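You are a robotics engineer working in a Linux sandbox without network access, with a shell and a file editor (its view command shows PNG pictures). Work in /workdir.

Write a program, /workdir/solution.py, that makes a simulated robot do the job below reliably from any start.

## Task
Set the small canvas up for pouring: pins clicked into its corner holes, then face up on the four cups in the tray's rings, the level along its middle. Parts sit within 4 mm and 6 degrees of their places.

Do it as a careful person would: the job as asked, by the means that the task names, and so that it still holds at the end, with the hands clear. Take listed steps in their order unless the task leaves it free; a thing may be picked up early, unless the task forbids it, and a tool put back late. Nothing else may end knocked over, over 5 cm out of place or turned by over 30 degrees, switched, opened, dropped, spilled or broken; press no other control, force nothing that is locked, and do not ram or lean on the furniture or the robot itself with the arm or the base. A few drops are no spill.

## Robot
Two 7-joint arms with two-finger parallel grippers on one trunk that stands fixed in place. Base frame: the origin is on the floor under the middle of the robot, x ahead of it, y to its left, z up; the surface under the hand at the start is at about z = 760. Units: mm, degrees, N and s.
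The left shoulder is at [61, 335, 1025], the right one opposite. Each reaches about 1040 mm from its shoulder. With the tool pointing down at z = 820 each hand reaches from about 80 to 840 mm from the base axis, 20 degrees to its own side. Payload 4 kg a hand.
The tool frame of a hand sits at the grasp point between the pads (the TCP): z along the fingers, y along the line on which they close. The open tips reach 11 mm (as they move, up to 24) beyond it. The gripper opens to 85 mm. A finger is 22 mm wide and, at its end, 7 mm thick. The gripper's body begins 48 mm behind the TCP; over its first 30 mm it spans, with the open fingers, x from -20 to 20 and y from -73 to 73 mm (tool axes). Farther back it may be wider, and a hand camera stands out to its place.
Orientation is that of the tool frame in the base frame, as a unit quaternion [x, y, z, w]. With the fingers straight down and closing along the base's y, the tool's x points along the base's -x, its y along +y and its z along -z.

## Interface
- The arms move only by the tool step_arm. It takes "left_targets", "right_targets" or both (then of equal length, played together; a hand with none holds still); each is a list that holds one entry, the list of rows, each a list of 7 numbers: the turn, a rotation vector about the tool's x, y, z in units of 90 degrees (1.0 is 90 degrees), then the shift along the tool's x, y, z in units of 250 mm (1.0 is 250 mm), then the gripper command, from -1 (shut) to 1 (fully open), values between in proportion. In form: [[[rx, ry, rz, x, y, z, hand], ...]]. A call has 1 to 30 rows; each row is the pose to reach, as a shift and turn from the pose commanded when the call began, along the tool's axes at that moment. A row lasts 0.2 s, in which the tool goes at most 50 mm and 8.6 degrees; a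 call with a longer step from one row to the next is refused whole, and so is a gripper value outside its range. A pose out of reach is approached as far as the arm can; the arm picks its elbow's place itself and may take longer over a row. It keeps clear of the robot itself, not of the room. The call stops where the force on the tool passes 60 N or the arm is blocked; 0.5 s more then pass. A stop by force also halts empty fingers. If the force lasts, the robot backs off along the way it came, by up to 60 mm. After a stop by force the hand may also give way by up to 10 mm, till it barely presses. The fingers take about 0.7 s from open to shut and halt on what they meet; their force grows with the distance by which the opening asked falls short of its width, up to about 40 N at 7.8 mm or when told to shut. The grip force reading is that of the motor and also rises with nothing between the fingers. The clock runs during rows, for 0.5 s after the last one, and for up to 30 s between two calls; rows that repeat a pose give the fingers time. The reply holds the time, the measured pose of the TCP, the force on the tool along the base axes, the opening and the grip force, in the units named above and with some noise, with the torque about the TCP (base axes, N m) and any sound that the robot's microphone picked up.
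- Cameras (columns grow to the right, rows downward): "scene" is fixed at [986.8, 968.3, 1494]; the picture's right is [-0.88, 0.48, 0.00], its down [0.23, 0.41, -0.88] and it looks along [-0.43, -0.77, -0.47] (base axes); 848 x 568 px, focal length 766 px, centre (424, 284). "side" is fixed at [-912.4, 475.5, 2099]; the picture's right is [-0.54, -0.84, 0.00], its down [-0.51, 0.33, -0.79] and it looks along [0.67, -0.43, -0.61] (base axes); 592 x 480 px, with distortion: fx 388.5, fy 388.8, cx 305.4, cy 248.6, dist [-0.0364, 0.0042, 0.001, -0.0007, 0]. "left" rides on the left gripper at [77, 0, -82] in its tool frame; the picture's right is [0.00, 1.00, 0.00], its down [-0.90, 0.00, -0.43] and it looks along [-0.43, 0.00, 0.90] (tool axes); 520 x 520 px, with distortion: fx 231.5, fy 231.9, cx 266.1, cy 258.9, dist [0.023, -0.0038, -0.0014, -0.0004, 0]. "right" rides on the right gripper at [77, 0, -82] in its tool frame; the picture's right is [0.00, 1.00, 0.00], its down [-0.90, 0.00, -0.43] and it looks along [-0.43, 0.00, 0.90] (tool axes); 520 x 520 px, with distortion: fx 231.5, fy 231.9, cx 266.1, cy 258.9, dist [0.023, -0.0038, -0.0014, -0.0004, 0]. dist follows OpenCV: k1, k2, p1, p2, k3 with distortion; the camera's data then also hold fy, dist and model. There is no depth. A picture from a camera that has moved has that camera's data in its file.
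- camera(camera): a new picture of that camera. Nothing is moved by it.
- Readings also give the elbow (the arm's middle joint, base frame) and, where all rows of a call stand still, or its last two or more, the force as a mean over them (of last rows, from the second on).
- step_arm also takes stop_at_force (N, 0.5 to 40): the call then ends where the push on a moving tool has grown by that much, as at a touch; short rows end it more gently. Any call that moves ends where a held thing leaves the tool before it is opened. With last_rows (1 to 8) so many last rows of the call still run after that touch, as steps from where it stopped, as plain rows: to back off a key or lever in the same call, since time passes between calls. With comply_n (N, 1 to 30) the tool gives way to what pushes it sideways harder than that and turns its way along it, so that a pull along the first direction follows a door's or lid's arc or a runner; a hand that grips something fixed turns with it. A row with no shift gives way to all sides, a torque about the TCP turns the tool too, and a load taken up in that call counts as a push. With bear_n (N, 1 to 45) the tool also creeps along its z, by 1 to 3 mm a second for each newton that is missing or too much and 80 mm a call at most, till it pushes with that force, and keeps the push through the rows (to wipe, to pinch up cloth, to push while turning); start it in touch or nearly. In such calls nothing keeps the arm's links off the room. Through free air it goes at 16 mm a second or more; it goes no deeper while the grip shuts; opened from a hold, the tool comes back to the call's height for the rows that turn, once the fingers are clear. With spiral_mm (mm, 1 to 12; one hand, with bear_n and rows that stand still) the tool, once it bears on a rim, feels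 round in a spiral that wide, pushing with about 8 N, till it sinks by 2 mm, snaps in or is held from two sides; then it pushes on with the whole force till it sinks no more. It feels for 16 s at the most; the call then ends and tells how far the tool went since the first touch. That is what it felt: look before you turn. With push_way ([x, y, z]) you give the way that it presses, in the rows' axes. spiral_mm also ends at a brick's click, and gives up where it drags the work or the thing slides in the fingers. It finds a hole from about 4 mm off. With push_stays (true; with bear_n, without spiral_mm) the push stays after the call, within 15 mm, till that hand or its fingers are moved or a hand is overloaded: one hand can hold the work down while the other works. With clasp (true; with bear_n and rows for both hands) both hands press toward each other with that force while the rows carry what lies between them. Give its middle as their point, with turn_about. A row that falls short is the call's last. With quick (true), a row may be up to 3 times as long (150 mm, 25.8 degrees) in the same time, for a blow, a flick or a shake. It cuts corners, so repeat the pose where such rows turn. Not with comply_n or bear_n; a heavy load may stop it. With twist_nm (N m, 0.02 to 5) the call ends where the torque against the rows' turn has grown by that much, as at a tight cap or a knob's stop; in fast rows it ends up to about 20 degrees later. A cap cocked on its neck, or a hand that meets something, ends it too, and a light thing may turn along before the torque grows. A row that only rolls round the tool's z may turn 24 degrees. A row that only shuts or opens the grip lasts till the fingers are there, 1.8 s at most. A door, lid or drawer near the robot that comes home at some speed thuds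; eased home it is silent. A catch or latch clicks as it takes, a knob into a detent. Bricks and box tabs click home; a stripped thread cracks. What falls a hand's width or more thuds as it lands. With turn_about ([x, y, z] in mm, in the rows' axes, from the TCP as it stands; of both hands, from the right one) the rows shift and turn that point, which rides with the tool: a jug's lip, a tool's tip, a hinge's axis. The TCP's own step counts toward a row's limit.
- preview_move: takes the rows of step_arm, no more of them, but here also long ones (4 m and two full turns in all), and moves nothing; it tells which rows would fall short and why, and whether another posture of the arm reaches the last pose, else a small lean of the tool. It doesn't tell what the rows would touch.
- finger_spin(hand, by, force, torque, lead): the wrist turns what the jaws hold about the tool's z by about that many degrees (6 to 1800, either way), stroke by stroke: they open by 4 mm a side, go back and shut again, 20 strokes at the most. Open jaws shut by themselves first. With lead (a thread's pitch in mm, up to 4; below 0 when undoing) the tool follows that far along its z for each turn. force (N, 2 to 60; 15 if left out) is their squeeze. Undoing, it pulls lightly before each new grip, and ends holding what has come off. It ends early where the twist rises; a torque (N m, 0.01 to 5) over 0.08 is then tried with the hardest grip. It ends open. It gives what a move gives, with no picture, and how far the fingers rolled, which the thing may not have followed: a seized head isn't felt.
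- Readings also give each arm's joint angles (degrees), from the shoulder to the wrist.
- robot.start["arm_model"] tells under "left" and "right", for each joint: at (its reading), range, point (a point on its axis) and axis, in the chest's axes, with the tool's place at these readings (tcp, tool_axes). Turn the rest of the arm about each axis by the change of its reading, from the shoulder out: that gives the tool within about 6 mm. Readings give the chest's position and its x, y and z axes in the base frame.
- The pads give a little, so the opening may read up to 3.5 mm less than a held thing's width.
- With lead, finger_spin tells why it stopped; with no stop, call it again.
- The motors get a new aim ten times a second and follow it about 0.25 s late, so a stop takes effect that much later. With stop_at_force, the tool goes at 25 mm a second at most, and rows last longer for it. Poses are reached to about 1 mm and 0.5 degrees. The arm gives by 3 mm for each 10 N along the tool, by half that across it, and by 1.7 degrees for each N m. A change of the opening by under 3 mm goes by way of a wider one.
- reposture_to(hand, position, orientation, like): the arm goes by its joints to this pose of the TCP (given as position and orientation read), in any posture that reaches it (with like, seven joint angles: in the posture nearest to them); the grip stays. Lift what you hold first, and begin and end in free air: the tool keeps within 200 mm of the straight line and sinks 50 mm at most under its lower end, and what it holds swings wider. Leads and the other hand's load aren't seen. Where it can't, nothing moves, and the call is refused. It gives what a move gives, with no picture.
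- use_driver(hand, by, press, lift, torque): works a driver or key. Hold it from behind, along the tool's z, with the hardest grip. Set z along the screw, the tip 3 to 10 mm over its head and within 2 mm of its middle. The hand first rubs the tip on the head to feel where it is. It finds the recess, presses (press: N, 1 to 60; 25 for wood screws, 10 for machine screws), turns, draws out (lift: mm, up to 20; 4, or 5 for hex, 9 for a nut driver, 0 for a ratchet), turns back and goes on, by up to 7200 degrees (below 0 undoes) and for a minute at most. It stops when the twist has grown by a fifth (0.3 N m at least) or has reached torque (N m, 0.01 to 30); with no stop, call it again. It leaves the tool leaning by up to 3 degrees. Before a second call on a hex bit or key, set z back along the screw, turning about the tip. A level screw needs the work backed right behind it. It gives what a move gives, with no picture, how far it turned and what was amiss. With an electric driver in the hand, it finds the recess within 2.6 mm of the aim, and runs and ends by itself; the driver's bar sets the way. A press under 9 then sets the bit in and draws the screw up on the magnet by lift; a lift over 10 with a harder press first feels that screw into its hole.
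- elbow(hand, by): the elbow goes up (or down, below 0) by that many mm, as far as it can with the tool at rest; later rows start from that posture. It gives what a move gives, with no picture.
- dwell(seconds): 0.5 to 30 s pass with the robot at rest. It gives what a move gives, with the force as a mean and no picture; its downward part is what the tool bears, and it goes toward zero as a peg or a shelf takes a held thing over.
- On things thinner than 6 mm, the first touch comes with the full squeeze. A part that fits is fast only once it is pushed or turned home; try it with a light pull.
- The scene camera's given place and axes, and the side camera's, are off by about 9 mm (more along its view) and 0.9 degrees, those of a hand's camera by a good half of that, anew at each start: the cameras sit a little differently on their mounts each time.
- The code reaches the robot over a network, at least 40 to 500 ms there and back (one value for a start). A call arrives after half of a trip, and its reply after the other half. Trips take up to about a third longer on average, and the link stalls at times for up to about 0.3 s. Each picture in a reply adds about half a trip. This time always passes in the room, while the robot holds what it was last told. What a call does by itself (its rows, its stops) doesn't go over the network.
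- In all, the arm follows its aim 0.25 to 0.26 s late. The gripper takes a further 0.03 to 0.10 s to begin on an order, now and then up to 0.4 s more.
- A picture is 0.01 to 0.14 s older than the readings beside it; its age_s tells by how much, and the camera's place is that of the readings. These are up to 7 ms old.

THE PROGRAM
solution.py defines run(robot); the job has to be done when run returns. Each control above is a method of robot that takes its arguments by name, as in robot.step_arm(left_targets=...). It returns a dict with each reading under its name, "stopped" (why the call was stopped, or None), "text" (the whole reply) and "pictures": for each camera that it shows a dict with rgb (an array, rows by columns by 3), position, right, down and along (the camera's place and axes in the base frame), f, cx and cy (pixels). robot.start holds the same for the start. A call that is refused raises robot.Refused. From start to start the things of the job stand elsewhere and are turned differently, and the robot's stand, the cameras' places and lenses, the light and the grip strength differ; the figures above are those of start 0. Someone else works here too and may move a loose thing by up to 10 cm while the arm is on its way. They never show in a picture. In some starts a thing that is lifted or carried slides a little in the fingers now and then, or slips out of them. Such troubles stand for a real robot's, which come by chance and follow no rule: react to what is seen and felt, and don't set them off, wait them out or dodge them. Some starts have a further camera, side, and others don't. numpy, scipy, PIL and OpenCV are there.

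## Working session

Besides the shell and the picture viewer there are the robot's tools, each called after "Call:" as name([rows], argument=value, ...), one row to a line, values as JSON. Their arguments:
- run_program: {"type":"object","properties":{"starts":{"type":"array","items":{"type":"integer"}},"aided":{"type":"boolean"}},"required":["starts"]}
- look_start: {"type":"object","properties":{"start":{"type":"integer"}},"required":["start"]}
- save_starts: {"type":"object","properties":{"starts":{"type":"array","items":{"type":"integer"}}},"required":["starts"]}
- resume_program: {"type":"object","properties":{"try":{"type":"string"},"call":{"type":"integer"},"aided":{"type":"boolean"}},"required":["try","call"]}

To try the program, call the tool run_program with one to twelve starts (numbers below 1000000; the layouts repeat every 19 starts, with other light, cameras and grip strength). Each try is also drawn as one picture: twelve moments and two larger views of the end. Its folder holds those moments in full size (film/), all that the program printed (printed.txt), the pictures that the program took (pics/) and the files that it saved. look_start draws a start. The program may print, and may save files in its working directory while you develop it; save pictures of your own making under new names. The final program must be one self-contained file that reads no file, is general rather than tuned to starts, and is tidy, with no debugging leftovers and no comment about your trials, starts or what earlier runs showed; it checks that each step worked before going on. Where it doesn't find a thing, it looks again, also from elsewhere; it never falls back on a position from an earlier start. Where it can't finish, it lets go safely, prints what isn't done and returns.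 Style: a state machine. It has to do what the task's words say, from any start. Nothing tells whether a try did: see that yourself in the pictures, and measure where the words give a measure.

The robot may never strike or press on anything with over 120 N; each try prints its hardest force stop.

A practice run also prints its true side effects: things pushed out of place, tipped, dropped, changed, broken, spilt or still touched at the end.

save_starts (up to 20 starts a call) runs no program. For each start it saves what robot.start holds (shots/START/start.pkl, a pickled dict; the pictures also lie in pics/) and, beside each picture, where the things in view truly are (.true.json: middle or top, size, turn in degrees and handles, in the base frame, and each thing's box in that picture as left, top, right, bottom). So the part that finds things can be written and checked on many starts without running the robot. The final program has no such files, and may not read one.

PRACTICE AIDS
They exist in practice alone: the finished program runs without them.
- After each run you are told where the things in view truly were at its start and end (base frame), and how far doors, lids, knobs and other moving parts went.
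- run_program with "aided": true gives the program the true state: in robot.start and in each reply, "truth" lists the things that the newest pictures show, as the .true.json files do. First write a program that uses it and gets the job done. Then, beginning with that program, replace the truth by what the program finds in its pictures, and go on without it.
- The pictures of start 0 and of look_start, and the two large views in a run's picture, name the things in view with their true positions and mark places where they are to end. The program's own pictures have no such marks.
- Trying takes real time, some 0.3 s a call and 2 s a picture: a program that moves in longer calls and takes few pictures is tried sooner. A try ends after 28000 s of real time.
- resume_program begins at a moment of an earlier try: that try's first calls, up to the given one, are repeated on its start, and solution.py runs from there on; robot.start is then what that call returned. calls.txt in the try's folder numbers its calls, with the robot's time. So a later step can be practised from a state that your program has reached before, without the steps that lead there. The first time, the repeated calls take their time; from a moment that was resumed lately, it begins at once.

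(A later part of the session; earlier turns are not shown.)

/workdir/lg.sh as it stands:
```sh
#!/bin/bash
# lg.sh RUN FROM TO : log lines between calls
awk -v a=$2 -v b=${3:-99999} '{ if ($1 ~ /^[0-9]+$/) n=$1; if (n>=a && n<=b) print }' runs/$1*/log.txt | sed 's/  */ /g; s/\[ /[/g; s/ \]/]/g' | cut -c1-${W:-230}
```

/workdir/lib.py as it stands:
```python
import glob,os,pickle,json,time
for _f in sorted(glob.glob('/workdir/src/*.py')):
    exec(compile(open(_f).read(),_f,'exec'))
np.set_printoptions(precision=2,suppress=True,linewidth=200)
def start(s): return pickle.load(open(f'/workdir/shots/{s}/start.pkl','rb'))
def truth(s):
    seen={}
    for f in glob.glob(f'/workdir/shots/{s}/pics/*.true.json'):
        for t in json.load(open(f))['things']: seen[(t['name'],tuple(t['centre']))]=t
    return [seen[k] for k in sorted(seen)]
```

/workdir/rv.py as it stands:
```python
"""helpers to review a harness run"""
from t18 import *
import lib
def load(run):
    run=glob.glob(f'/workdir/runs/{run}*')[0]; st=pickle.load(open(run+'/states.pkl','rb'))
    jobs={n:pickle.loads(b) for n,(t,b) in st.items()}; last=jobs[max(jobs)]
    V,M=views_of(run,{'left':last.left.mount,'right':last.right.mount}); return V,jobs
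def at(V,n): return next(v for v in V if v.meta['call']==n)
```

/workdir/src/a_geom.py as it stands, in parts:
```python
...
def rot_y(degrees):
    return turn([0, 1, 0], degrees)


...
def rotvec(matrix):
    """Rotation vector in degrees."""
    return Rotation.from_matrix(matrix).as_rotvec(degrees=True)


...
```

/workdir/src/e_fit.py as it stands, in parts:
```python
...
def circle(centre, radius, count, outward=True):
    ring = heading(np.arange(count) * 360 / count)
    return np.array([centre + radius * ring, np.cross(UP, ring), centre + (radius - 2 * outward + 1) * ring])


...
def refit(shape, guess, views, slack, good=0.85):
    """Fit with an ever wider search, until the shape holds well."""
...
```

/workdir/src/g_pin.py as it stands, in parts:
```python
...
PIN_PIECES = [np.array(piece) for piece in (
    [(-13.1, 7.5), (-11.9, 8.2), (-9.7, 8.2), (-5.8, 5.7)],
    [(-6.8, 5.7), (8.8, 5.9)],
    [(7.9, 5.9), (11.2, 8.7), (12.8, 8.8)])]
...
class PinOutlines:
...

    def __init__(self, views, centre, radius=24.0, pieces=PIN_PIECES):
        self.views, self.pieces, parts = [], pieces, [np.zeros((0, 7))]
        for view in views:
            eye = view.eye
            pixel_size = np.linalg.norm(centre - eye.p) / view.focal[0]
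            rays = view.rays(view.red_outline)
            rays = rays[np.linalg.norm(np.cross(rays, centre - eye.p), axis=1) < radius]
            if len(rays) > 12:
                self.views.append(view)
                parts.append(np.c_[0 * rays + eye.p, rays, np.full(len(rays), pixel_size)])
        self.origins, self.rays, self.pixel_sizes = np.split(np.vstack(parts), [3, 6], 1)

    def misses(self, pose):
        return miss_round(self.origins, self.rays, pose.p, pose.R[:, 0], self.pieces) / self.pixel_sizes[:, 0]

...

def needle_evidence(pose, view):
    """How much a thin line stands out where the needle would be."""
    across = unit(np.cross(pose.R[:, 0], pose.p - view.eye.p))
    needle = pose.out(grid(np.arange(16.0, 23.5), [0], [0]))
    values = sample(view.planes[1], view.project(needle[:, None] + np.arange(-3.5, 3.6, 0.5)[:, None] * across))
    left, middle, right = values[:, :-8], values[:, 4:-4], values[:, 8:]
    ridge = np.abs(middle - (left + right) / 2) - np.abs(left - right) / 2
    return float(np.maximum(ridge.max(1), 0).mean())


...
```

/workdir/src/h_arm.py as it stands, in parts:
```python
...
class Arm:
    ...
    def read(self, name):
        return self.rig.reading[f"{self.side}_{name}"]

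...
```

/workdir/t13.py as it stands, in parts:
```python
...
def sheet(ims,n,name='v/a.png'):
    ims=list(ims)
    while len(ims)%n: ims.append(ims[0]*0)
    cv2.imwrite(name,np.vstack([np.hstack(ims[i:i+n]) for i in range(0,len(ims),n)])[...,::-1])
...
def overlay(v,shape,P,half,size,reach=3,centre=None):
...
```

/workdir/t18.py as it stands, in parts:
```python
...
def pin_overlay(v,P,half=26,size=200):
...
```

Call:
run_program(starts=[0,1,2,5], aided=true)

```text
start 0: the program ran to its end; ended at 467 s after 195 calls; force stops 0; side effects: push pin is still touched; picture: runs/017_start0/film.png
truly, at the start (base frame, mm): drip tray middle [589.0, -98.0, 776.0], turned 84.0 degrees; riser cup middle [622.0, -312.0, 793.0], turned -63.0 degrees; riser cup middle [584.0, -428.0, 793.0], turned 99.0 degrees; riser cup middle [797.0, -166.0, 793.0], turned -78.0 degrees; riser cup middle [784.0, -298.0, 793.0], turned -71.0 degrees; small canvas middle [695.0, 173.0, 777.0], turned -90.0 degrees; pocket level middle [490.0, -362.0, 783.0], turned 114.0 degrees; giant push pin middle [477.0, 84.0, 777.0], turned -164.0 degrees; giant push pin middle [490.0, 131.0, 777.0], turned 60.0 degrees; giant push pin middle [568.0, 254.0, 777.0], turned 70.0 degrees; giant push pin middle [491.0, 247.0, 777.0], turned -179.0 degrees; cork block middle [535.0, 160.0, 776.0], turned -90.0 degrees; blue work board middle [635.0, -100.0, 764.0], turned -90.0 degrees
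truly, at the end (base frame, mm): drip tray middle [589.0, -98.0, 776.0], turned 84.0 degrees; riser cup middle [622.0, -312.0, 793.0], turned -63.0 degrees; riser cup middle [584.0, -428.0, 793.0], turned 99.0 degrees; riser cup middle [797.0, -166.0, 793.0], turned -78.0 degrees; riser cup middle [784.0, -298.0, 793.0], turned -71.0 degrees; small canvas middle [695.0, 172.0, 777.0], turned -90.0 degrees; pocket level middle [490.0, -362.0, 783.0], turned 114.0 degrees; giant push pin middle [755.0, 256.0, 821.0], turned 148.0 degrees; giant push pin middle [490.0, 131.0, 777.0], turned 60.0 degrees; giant push pin middle [569.0, 255.0, 777.0], turned 70.0 degrees; giant push pin middle [755.0, 87.0, 794.0], turned 124.0 degrees; stand cup middle [888.0, 323.0, 786.0], turned -80.0 degrees; cork block middle [536.0, 159.0, 776.0], turned -90.0 degrees; teal paint bottle middle [924.0, -8.0, 870.0], turned -91.0 degrees; gold paint bottle middle [923.0, -53.0, 870.0], turned -91.0 degrees; teal paint bottle cap middle [981.0, -9.0, 870.0], turned -91.0 degrees
80 SEAT_PIN: the canvas has moved
109 SEAT_PIN: the canvas has moved
138 SEAT_PIN: the canvas has moved
195 SEAT_PIN: the canvas has moved
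calls 195 setbacks 4 real 463

start 1: the program ran to its end; ended at 425 s after 191 calls; force stops 0; side effects: push pin is still touched; picture: runs/017_start1/film.png
truly, at the start (base frame, mm): drip tray middle [620.0, -100.0, 776.0], turned -90.0 degrees; riser cup middle [567.0, -297.0, 793.0], turned 16.0 degrees; riser cup middle [460.0, -202.0, 793.0], turned 4.0 degrees; riser cup middle [711.0, -291.0, 793.0], turned 96.0 degrees; riser cup middle [740.0, -469.0, 792.0], turned 103.0 degrees; small canvas middle [645.0, 173.0, 777.0], turned -90.0 degrees; pocket level middle [599.0, -424.0, 783.0], turned 34.0 degrees; giant push pin middle [429.0, -59.0, 777.0], turned 161.0 degrees; giant push pin middle [404.0, -59.0, 769.0], turned -167.0 degrees; giant push pin middle [410.0, 157.0, 771.0], turned -75.0 degrees; giant push pin middle [434.0, 249.0, 777.0], turned -112.0 degrees; cork block middle [485.0, 160.0, 776.0], turned -90.0 degrees; blue work board middle [585.0, -100.0, 764.0], turned -90.0 degrees; teal paint bottle middle [874.0, -8.0, 870.0], turned -91.0 degrees; gold paint bottle middle [873.0, -53.0, 870.0], turned -91.0 degrees; cream paint bottle middle [874.0, -97.0, 870.0], turned -91.0 degrees
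truly, at the end (base frame, mm): drip tray middle [620.0, -100.0, 776.0], turned -90.0 degrees; riser cup middle [567.0, -297.0, 793.0], turned 16.0 degrees; riser cup middle [460.0, -202.0, 793.0], turned 4.0 degrees; riser cup middle [711.0, -291.0, 793.0], turned 96.0 degrees; riser cup middle [740.0, -469.0, 792.0], turned 103.0 degrees; small canvas middle [645.0, 172.0, 777.0], turned -90.0 degrees; pocket level middle [599.0, -424.0, 783.0], turned 34.0 degrees; giant push pin middle [706.0, 257.0, 824.0], turned 129.0 degrees; giant push pin middle [404.0, -59.0, 769.0], turned -167.0 degrees; giant push pin middle [705.0, 86.0, 793.0], turned 11.0 degrees; stand cup middle [838.0, 323.0, 786.0], turned -80.0 degrees; cork block middle [485.0, 160.0, 776.0], turned -90.0 degrees; teal paint bottle middle [874.0, -8.0, 870.0], turned -91.0 degrees; pour stand leaflet middle [578.0, 542.0, 893.0], turned -59.0 degrees; gold paint bottle middle [873.0, -53.0, 870.0], turned -91.0 degrees; teal paint bottle cap middle [931.0, -9.0, 870.0], turned -91.0 degrees
truly, parts that move: dryer switch slides from 0 (shut) to 16 (open) mm: -0 at the start, -0 to -0 on the way, -0 at the end
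72 SEAT_PIN: the canvas has moved
103 SEAT_PIN: the canvas has moved
160 SEAT_PIN: the pin isn't where the fingers took it
191 SEAT_PIN: the pin isn't where the fingers took it
calls 191 setbacks 4 real 434

start 2: the program ran to its end; ended at 484 s after 198 calls; force stops 0; side effects: push pin is still touched; picture: runs/017_start2/film.png
truly, at the start (base frame, mm): drip tray middle [570.0, 0.0, 776.0], turned -90.0 degrees; riser cup middle [560.0, -219.0, 793.0], turned -177.0 degrees; riser cup middle [575.0, -308.0, 793.0], turned 93.0 degrees; riser cup middle [693.0, -300.0, 793.0], turned 80.0 degrees; riser cup middle [588.0, -405.0, 790.0], turned -9.0 degrees; small canvas middle [629.0, 285.0, 777.0], turned -82.0 degrees; pocket level middle [433.0, -301.0, 783.0], turned -82.0 degrees; giant push pin middle [355.0, 207.0, 771.0], turned -121.0 degrees; giant push pin middle [400.0, 114.0, 777.0], turned -147.0 degrees; giant push pin middle [396.0, 28.0, 777.0], turned -108.0 degrees; giant push pin middle [405.0, 405.0, 769.0], turned -109.0 degrees; cork block middle [435.0, 260.0, 776.0], turned -90.0 degrees; blue work board middle [535.0, 0.0, 764.0], turned -90.0 degrees; teal paint bottle middle [824.0, 92.0, 870.0], turned -91.0 degrees; gold paint bottle middle [823.0, 47.0, 870.0], turned -91.0 degrees; cream paint bottle middle [824.0, 3.0, 870.0], turned -91.0 degrees
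truly, at the end (base frame, mm): drip tray middle [570.0, 0.0, 776.0], turned -90.0 degrees; riser cup middle [560.0, -219.0, 793.0], turned -177.0 degrees; riser cup middle [575.0, -308.0, 793.0], turned 93.0 degrees; riser cup middle [693.0, -300.0, 793.0], turned 80.0 degrees; riser cup middle [588.0, -405.0, 790.0], turned -9.0 degrees; small canvas middle [629.0, 284.0, 777.0], turned -82.0 degrees; pocket level middle [433.0, -301.0, 783.0], turned -82.0 degrees; giant push pin middle [702.0, 209.0, 793.0], turned -105.0 degrees; giant push pin middle [400.0, 114.0, 777.0], turned -147.0 degrees; giant push pin middle [677.0, 377.0, 822.0], turned 161.0 degrees; giant push pin middle [405.0, 405.0, 769.0], turned -109.0 degrees; stand cup middle [788.0, 423.0, 786.0], turned -80.0 degrees; cork block middle [435.0, 260.0, 776.0], turned -90.0 degrees; teal paint bottle middle [824.0, 92.0, 870.0], turned -91.0 degrees; pour stand leaflet middle [540.0, 673.0, 893.0], turned -60.0 degrees; green refill bottle middle [675.0, 310.0, 469.0], turned -69.0 degrees
105 SEAT_PIN: the canvas has moved
136 SEAT_PIN: the canvas has moved
167 SEAT_PIN: the canvas has moved
198 SEAT_PIN: the canvas has moved
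calls 198 setbacks 4 real 484

start 5: the program ran to its end; ended at 451 s after 191 calls; force stops 0; side effects: push pin is still touched; picture: runs/017_start5/film.png
truly, at the start (base frame, mm): drip tray middle [670.0, 50.0, 776.0], turned -90.0 degrees; riser cup middle [452.0, 1.0, 790.0], turned 37.0 degrees; riser cup middle [640.0, -212.0, 793.0], turned -5.0 degrees; riser cup middle [756.0, -145.0, 793.0], turned -23.0 degrees; riser cup middle [730.0, -271.0, 793.0], turned -116.0 degrees; small canvas middle [704.0, 358.0, 777.0], turned 12.0 degrees; pocket level middle [507.0, -288.0, 783.0], turned -170.0 degrees; giant push pin middle [516.0, 414.0, 777.0], turned -71.0 degrees; giant push pin middle [466.0, 182.0, 773.0], turned -90.0 degrees; giant push pin middle [638.0, 214.0, 777.0], turned 46.0 degrees; giant push pin middle [461.0, 221.0, 771.0], turned -132.0 degrees; cork block middle [535.0, 310.0, 776.0], turned -90.0 degrees; blue work board middle [635.0, 50.0, 764.0], turned -90.0 degrees
truly, at the end (base frame, mm): drip tray middle [670.0, 50.0, 776.0], turned -90.0 degrees; riser cup middle [452.0, 1.0, 790.0], turned 37.0 degrees; riser cup middle [640.0, -212.0, 793.0], turned -5.0 degrees; riser cup middle [756.0, -145.0, 793.0], turned -23.0 degrees; riser cup middle [730.0, -271.0, 793.0], turned -116.0 degrees; small canvas middle [705.0, 358.0, 777.0], turned 12.0 degrees; pocket level middle [507.0, -288.0, 783.0], turned -170.0 degrees; giant push pin middle [516.0, 414.0, 777.0], turned -71.0 degrees; giant push pin middle [775.0, 434.0, 823.0], turned -9.0 degrees; giant push pin middle [638.0, 214.0, 777.0], turned 46.0 degrees; giant push pin middle [802.0, 318.0, 793.0], turned -101.0 degrees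; stand cup middle [888.0, 473.0, 786.0], turned -80.0 degrees; cork block middle [535.0, 310.0, 776.0], turned -90.0 degrees; pour stand leaflet middle [636.0, 705.0, 893.0], turned -58.0 degrees; teal paint bottle middle [924.0, 142.0, 870.0], turned -91.0 degrees; teal paint bottle cap middle [981.0, 141.0, 870.0], turned -91.0 degrees
100 SEAT_PIN: the canvas has moved
131 SEAT_PIN: the canvas has moved
161 SEAT_PIN: the canvas has moved
191 SEAT_PIN: the canvas has moved
calls 191 setbacks 4 real 455
```

```bash
cd /workdir; cat > t29.py <<'EOF'
from rv import *
ims=[]
for run,n in(('017_start0',80),('017_start0',109),('017_start1',72),('017_start1',160),('017_start2',105),('017_start5',100)):
    V,J=load(run); j=J[min(k for k in J if k>=n)]; v=at(V,n)
    im=overlay(v,canvas_back_shape,j.scene.canvas,200,520,centre=v.eye.out([0,30,200])); P=v.tool@j.left.hold
    im[:150,:150]=pin_overlay(v,P,36,150); ims.append(im)
sheet(ims,3)
EOF
python t29.py; W=150 ./lg.sh 017_start1 150 160 | grep -E "T held|> fit|w 1"; grep -h -B1 -A3 snap runs/017_start0/log.txt | cut -c1-170
```

```text
 > fit from <431.1 -53.3 776.7 y-109.2 e0.9 z0.9> [<430.9 -54.0 776.6 y-109.5 e1.5 z1.5> 0.88]
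153 step l 3 t342 [435.8 -39.5 793.9] yaw-109 z46 F [0. -0. -0.] w 16.8 42.0 [-13 70 -58 99 14 29 79] 
154 step l 3 t343 [435.5 -38.9 824.6] yaw-109 z46 F [-0.7 -0.1 1.3] w 16.8 41.8 [-14 66 -60 99 13 31 78] 
155 step l 20 t348 [636.3 224. 930.1] yaw-80 z0 F [-0.1 0.1 0.2] w 16.8 41.8 [-4 47 -32 64 24 75 55] 
 T held pin err(own axes) [0.28 0.27 -0.22] true yaw/tilt -170.0 45 mine <636.0 226.2 907.6 y-80.0 e-45.0 z45.0>
157 step l 19 t352 [626. 285.4 893.2] yaw-80 z25 F [-0.1 -0. -0.1] w 16.8 41.9 [-32 50 -45 78 10 57 76] 
 T held pin err(own axes) [0.24 -0.28 0.22] true yaw/tilt -170.0 71 mine <627.2 277.9 871.9 y-79.9 e-19.8 z19.8>
159 step l 21 t357 [701.1 239.7 842.7] yaw-105 z45 F [-0.2 0.2 -0.3] w 16.8 41.1 [22 65 -13 53 56 84 58] 
 T held pin err(own axes) [-0.53 0.44 0.6] true yaw/tilt 126.0 6 mine <705.7 256.7 828.5 y60.6 e-89.6 z90.4>
 > fit from <705.6 256.7 828.4 y79.0 e-89.7 z90.3> [<705.9 256.5 828.2 y79.0 e-89.7 z90.3> 0.21]
171 step l 3 t416 [742.   74.1 821. ] yaw45 z46 F [-0.7  0.2 -1.4] w 16.4 40.0 [ 51  71  39  50  10  58 -89]  3 :  as much as was asked 
172 step l 4 t418 [743.1  73.2 819.1] yaw45 z46 F [-0.2 -0.6 -2. ] w 16.4 39.7 [ 51  72  39  49  10  59 -89]  3 :  as much as was asked {'heard': 'snap'}
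173 step l 3 t419 [742.8  72.5 819.3] yaw45 z46 F [-0.   0.   0.1] w 30.4 0.1 [ 51  72  39  49  10  59 -89]  
174 step l 3 t421 [743.3  74.3 865.7] yaw45 z45 F [-0.7  0.5  0.1] w 30.4 0.1 [ 51  68  39  48  11  62 -86]  
== 174 CHOOSE real 413
```

View /workdir/v/a.png

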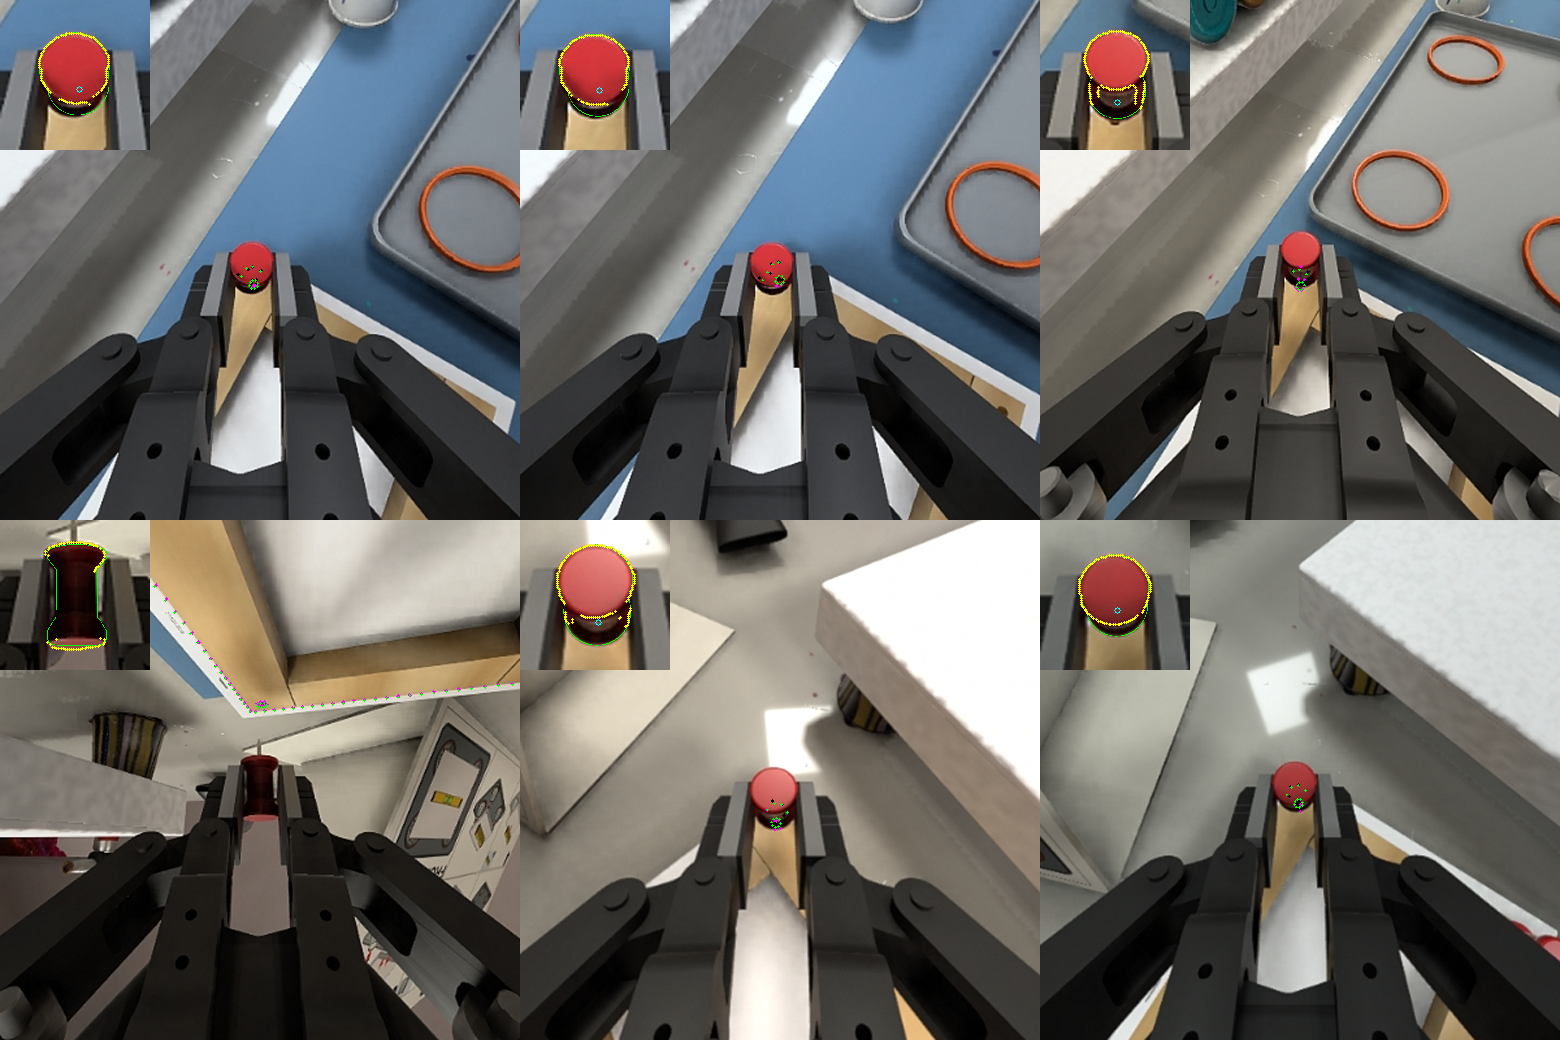

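```bash
cd /workdir; python - <<'EOF'
s=open('src/g_pin.py').read()
s=s.replace('''    def __init__(self, views, centre, radius=24.0, pieces=PIN_PIECES):
        self.views, self.pieces, parts = [], pieces, [np.zeros((0, 7))]''','''    def __init__(self, views, centre, radius=24.0):
        self.views, parts = [], [np.zeros((0, 7))]''').replace("pose.R[:, 0], self.pieces) /","pose.R[:, 0], PIN_PIECES) /")
s=s.replace('''def needle_evidence(''','''def held_pin_shape(eye):
    """A pin between the fingers. Seen from behind, its knob is red and its flange lies in shadow;
    seen from the side, only its two ends are lit."""
    def rim(place, radius):
        return circle(place * UP, radius, 40) @ rot_y(90).T

    if eye[0] > -0.7 * np.linalg.norm(eye):
        ends = [rim(-12.9, 7.8), rim(12.6, 8.8)]
        return [("red", np.hstack([end[:, (end[0] @ (eye * [0, 1, 1]) * (end[0, :, 0] - eye[0]) * end[0, :, 0] < 0)]
                                   for end in ends]))]
    flange = rim(12.0, 8.8)
    at_knob = flange[0] + (eye - flange[0]) * 22.5 / (12.0 - eye[0])
    return [("red", rim(-11.3, 8.2)), ("dark", flange[:, np.hypot(*at_knob[:, 1:].T) > 9.0])]


def needle_evidence(''')
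open('src/g_pin.py','w').write(s)
EOF
cat > t30.py <<'EOF'
from rv import *
ims=[]
for run in('017_start0','017_start1','017_start2','017_start5','014_start0'):
    V,J=load(run)
    for v in V:
        if v.tag=='SEAT_PIN' and v.tool.p[2]<860:
            n=v.meta['call']; j=J[max(k for k in J if k<n)]; P=v.tool@j.left.hold
            t=min((t for t in v.meta['truth'] if t['name'].endswith('pin')),key=lambda t:np.linalg.norm(t['centre']-P.p))
            F,q=refit(held_pin_shape,P,[v],[1.5,.3,2,0,5,.5],.7); d=P.inv()@F
            print(run,n,'true err',P.R.T@(t['centre']-P.out([6,0,0])),'tilt',t['tilt'],'| fit',d.out([6,0,0])-[6,0,0],rotvec(d.R),'%.2f'%q)
            ims.append(overlay(v,held_pin_shape,F,32,200))
sheet(ims,8)
EOF
python t30.py
```

```text
017_start0 80 true err [ 0.75 -0.89  0.34] tilt 3 | fit [-0.41  0.01 -0.14] [-0.   -1.16 -0.1 ] 0.86
017_start0 109 true err [ 1.06 -0.83  0.94] tilt 2 | fit [-0.46 -0.02  0.85] [ 0.   -1.43 -0.07] 1.00
017_start0 138 true err [ 2.87 -0.52 -1.28] tilt 2 | fit [ 0.39  0.01 -1.01] [ 0.    0.84 -0.04] 1.00
017_start0 167 true err [ 1.69 -0.11 -0.07] tilt 2 | fit [ 0.36 -0.   -0.19] [ 0.    0.72 -0.04] 1.00
017_start0 195 true err [ 0.15 -0.31  0.35] tilt 0 | fit [-1.22  0.04  0.31] [ 0.   -1.28 -0.02] 1.00
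017_start1 72 true err [ 0.03 -0.1  -0.34] tilt 1 | fit [-1.3   0.03 -0.24] [ 0.   -2.08  0.01] 1.00
017_start1 103 true err [0.1  0.17 1.19] tilt 0 | fit [-0.89 -0.02  1.39] [ 0.   -2.21 -0.02] 1.00
017_start1 133 true err [ 0.3  -0.22  0.61] tilt 0 | fit [-0.98 -0.02  0.87] [-0.   -2.14  0.  ] 1.00
017_start1 160 true err [-0.56  0.52  0.57] tilt 6 | fit [1.16 0.   1.47] [ 0.   -4.8   0.02] 0.74
017_start1 191 true err [-0.78  0.04  0.04] tilt 6 | fit [ 1.18 -0.    1.56] [ 0.   -5.06 -0.01] 0.73
017_start2 72 true err [-0.19 -0.16  0.9 ] tilt 1 | fit [-0.75  0.08  0.65] [-0.   -0.11  0.05] 1.00
017_start2 105 true err [0.51 0.05 0.04] tilt 1 | fit [-0.93  0.01  0.18] [ 0.   -0.38  0.06] 1.00
017_start2 136 true err [ 0.11  0.18 -0.3 ] tilt 1 | fit [-0.87  0.    0.32] [ 0.   -0.41  0.04] 1.00
017_start2 167 true err [ 1.16 -0.15  0.28] tilt 0 | fit [-0.82 -0.02  0.26] [ 0.   -0.36  0.01] 1.00
017_start2 198 true err [ 0.33  0.22 -0.2 ] tilt 0 | fit [-0.69 -0.04  0.2 ] [-0.   -0.33  0.01] 1.00
017_start5 68 true err [-0.27 -0.09  0.56] tilt 1 | fit [-0.9   0.04  0.05] [ 0.   -1.12 -0.01] 0.96
017_start5 100 true err [ 0.5   0.21 -0.26] tilt 1 | fit [-0.41  0.13 -0.69] [0.   0.14 0.  ] 1.00
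017_start5 131 true err [-0.36 -0.4   0.4 ] tilt 1 | fit [-0.45  0.02  0.01] [0.   0.22 0.01] 1.00
017_start5 161 true err [-0.33  0.13  0.58] tilt 1 | fit [-0.38 -0.02 -0.02] [0.  0.3 0. ] 1.00
017_start5 191 true err [-0.23 -0.3   0.69] tilt 1 | fit [-0.4  -0.04 -0.03] [-0.    0.3  -0.02] 1.00
014_start0 70 true err [-0.44 -0.07 -0.32] tilt 1 | fit [-1.    0.01  0.07] [-0.   -1.36 -0.06] 1.00
014_start0 96 true err [ 0.13 -0.66  1.09] tilt 2 | fit [-1.1  -0.    0.62] [-0.   -0.09 -0.05] 0.93
014_start0 144 true err [-0.25  0.09  2.12] tilt 2 | fit [-0.33  0.08  1.2 ] [-0.    1.01  0.03] 1.00
014_start0 199 true err [ 1.24  0.34 -1.15] tilt 1 | fit [-0.35  0.04 -0.87] [ 0.   -0.25 -0.09] 1.00
```

View /workdir/v/a.png

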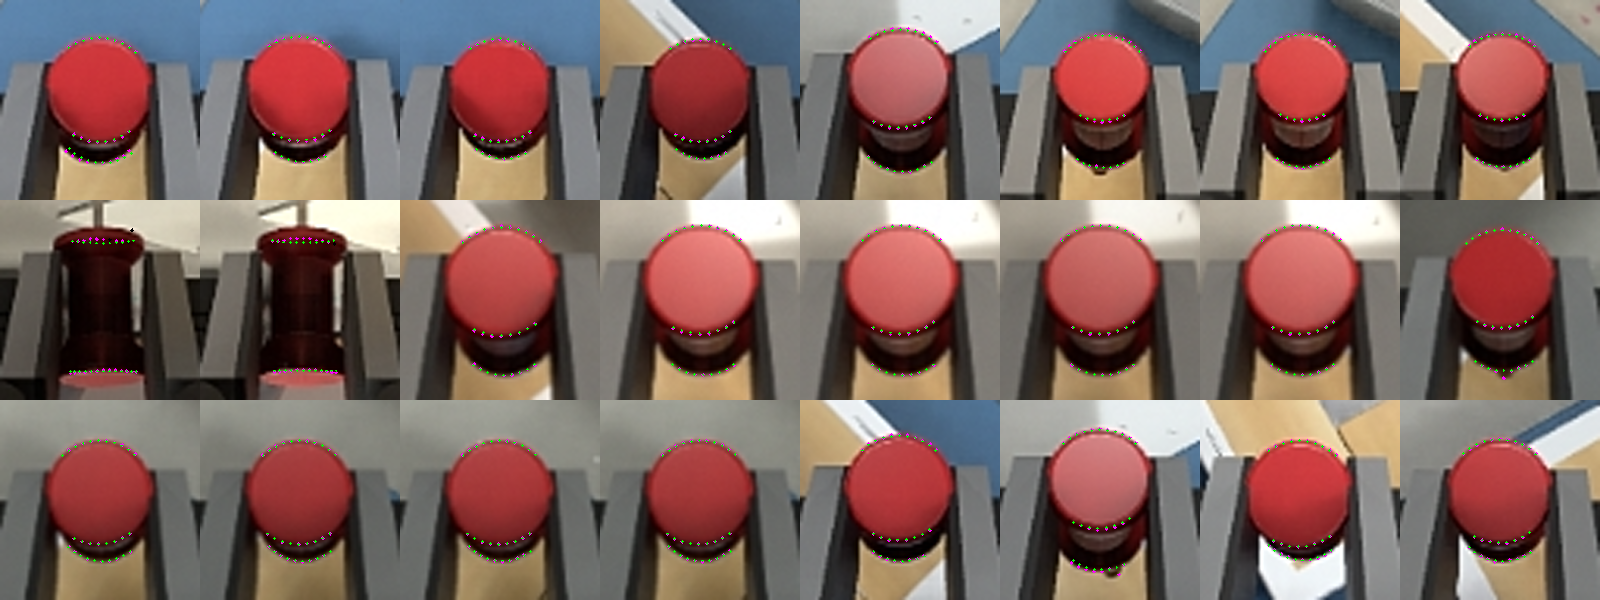

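```bash
cd /workdir; ls; wc -l src/*.py; cat src/00_head.py src/a_geom.py
```

```text
__pycache__
cal0.pkl
cfg.py
dev.py
harness.py
lg.sh
lib.py
mont.py
mount0.pkl
mounts.pkl
pics
runs
rv.py
shots
solution.py
src
start0
t1.py
t10.py
t11.py
t12.py
t13.py
t14.py
t15.py
t16.py
t17.py
t18.py
t19.py
t2.py
t20.py
t21.py
t22.py
t23.py
t24.py
t25.py
t26.py
t27.py
t28.py
t29.py
t3.py
t30.py
t3b.py
t4.py
t5.py
t6.py
t7.py
t8.py
t9.py
v
   10 src/00_head.py
  101 src/a_geom.py
   79 src/b_kin.py
   76 src/c_room.py
  163 src/d_view.py
  120 src/e_fit.py
  135 src/f_things.py
  123 src/g_pin.py
  191 src/h_arm.py
  107 src/i_scene.py
  113 src/j_grips.py
  502 src/k_job.py
 1720 total
from dataclasses import dataclass, replace
from enum import Enum, auto
from functools import cached_property, lru_cache
from itertools import product

import cv2
import numpy as np
from scipy import ndimage
from scipy.spatial.transform import Rotation

# ---------------------------------------------------------------- geometry

UP = np.array([0.0, 0.0, 1.0])


def unit(v):
    v = np.asarray(v, float)
    return v / np.maximum(np.linalg.norm(v, axis=-1, keepdims=True), 1e-12)


def turn(axis, degrees):
    """Rotation matrices about one axis, by one angle or an array of them."""
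    return Rotation.from_rotvec(np.multiply.outer(np.radians(degrees), unit(axis))).as_matrix()


def rot_y(degrees):
    return turn([0, 1, 0], degrees)


def rot_z(degrees):
    return turn(UP, degrees)


def rotvec(matrix):
    """Rotation vector in degrees."""
    return Rotation.from_matrix(matrix).as_rotvec(degrees=True)


def heading(degrees):
    a = np.radians(degrees)
    return np.stack([np.cos(a), np.sin(a), np.zeros_like(a)], -1)


def azimuth(v):
    return float(np.degrees(np.arctan2(v[1], v[0])))


def wrap(degrees, period=360.0):
    return (degrees + period / 2) % period - period / 2


def angle_between(a, b):
    return float(np.degrees(np.arccos(np.clip(unit(a) @ unit(b), -1, 1))))


def align(a, b):
    """The smallest rotation that takes direction a to direction b."""
    return Rotation.align_vectors([unit(b)], [unit(a)])[0].as_matrix()


def hand_down(yaw, lean=0.0):
    """Tool axes with the camera on the side of `yaw`; a positive lean lifts the camera's side."""
    return rot_z(yaw) @ np.diag([1.0, -1.0, -1.0]) @ rot_y(lean)


class Pose:
    """A rigid frame: place p and axes R (columns)."""

    def __init__(self, p=(0, 0, 0), R=None):
        self.p = np.array(p, float)
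        self.R = np.eye(3) if R is None else np.array(R, float)

    def __matmul__(self, other):
        return Pose(self.p + self.R @ other.p, self.R @ other.R)

    def inv(self):
        return Pose(-self.R.T @ self.p, self.R.T)

    def out(self, points):
        """Own coordinates to outer ones."""
        return np.asarray(points, float) @ self.R.T + self.p

    def into(self, points):
        return (np.asarray(points, float) - self.p) @ self.R

    def shifted(self, by):
        return Pose(self.p + by, self.R)

    def raised(self, height):
        return self.shifted(height * UP)

    def back(self, distance):
        return self.shifted(-distance * self.R[:, 2])

    def nudged(self, x):
        """Shifted (mm) and turned (degrees) in its own axes by the six numbers x."""
        return self @ Pose(x[:3], Rotation.from_rotvec(x[3:], degrees=True).as_matrix())

    def gap(self, other):
        """Distance in mm and angle in degrees."""
        return np.linalg.norm(self.p - other.p), np.linalg.norm(rotvec(self.R.T @ other.R))

    def toward(self, other, share):
        w = rotvec(self.R.T @ other.R) * share
        return Pose(self.p + share * (other.p - self.p), self.R @ Rotation.from_rotvec(w, degrees=True).as_matrix())

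    @property
    def yaw(self):
        return azimuth(self.R[:, 0])
```

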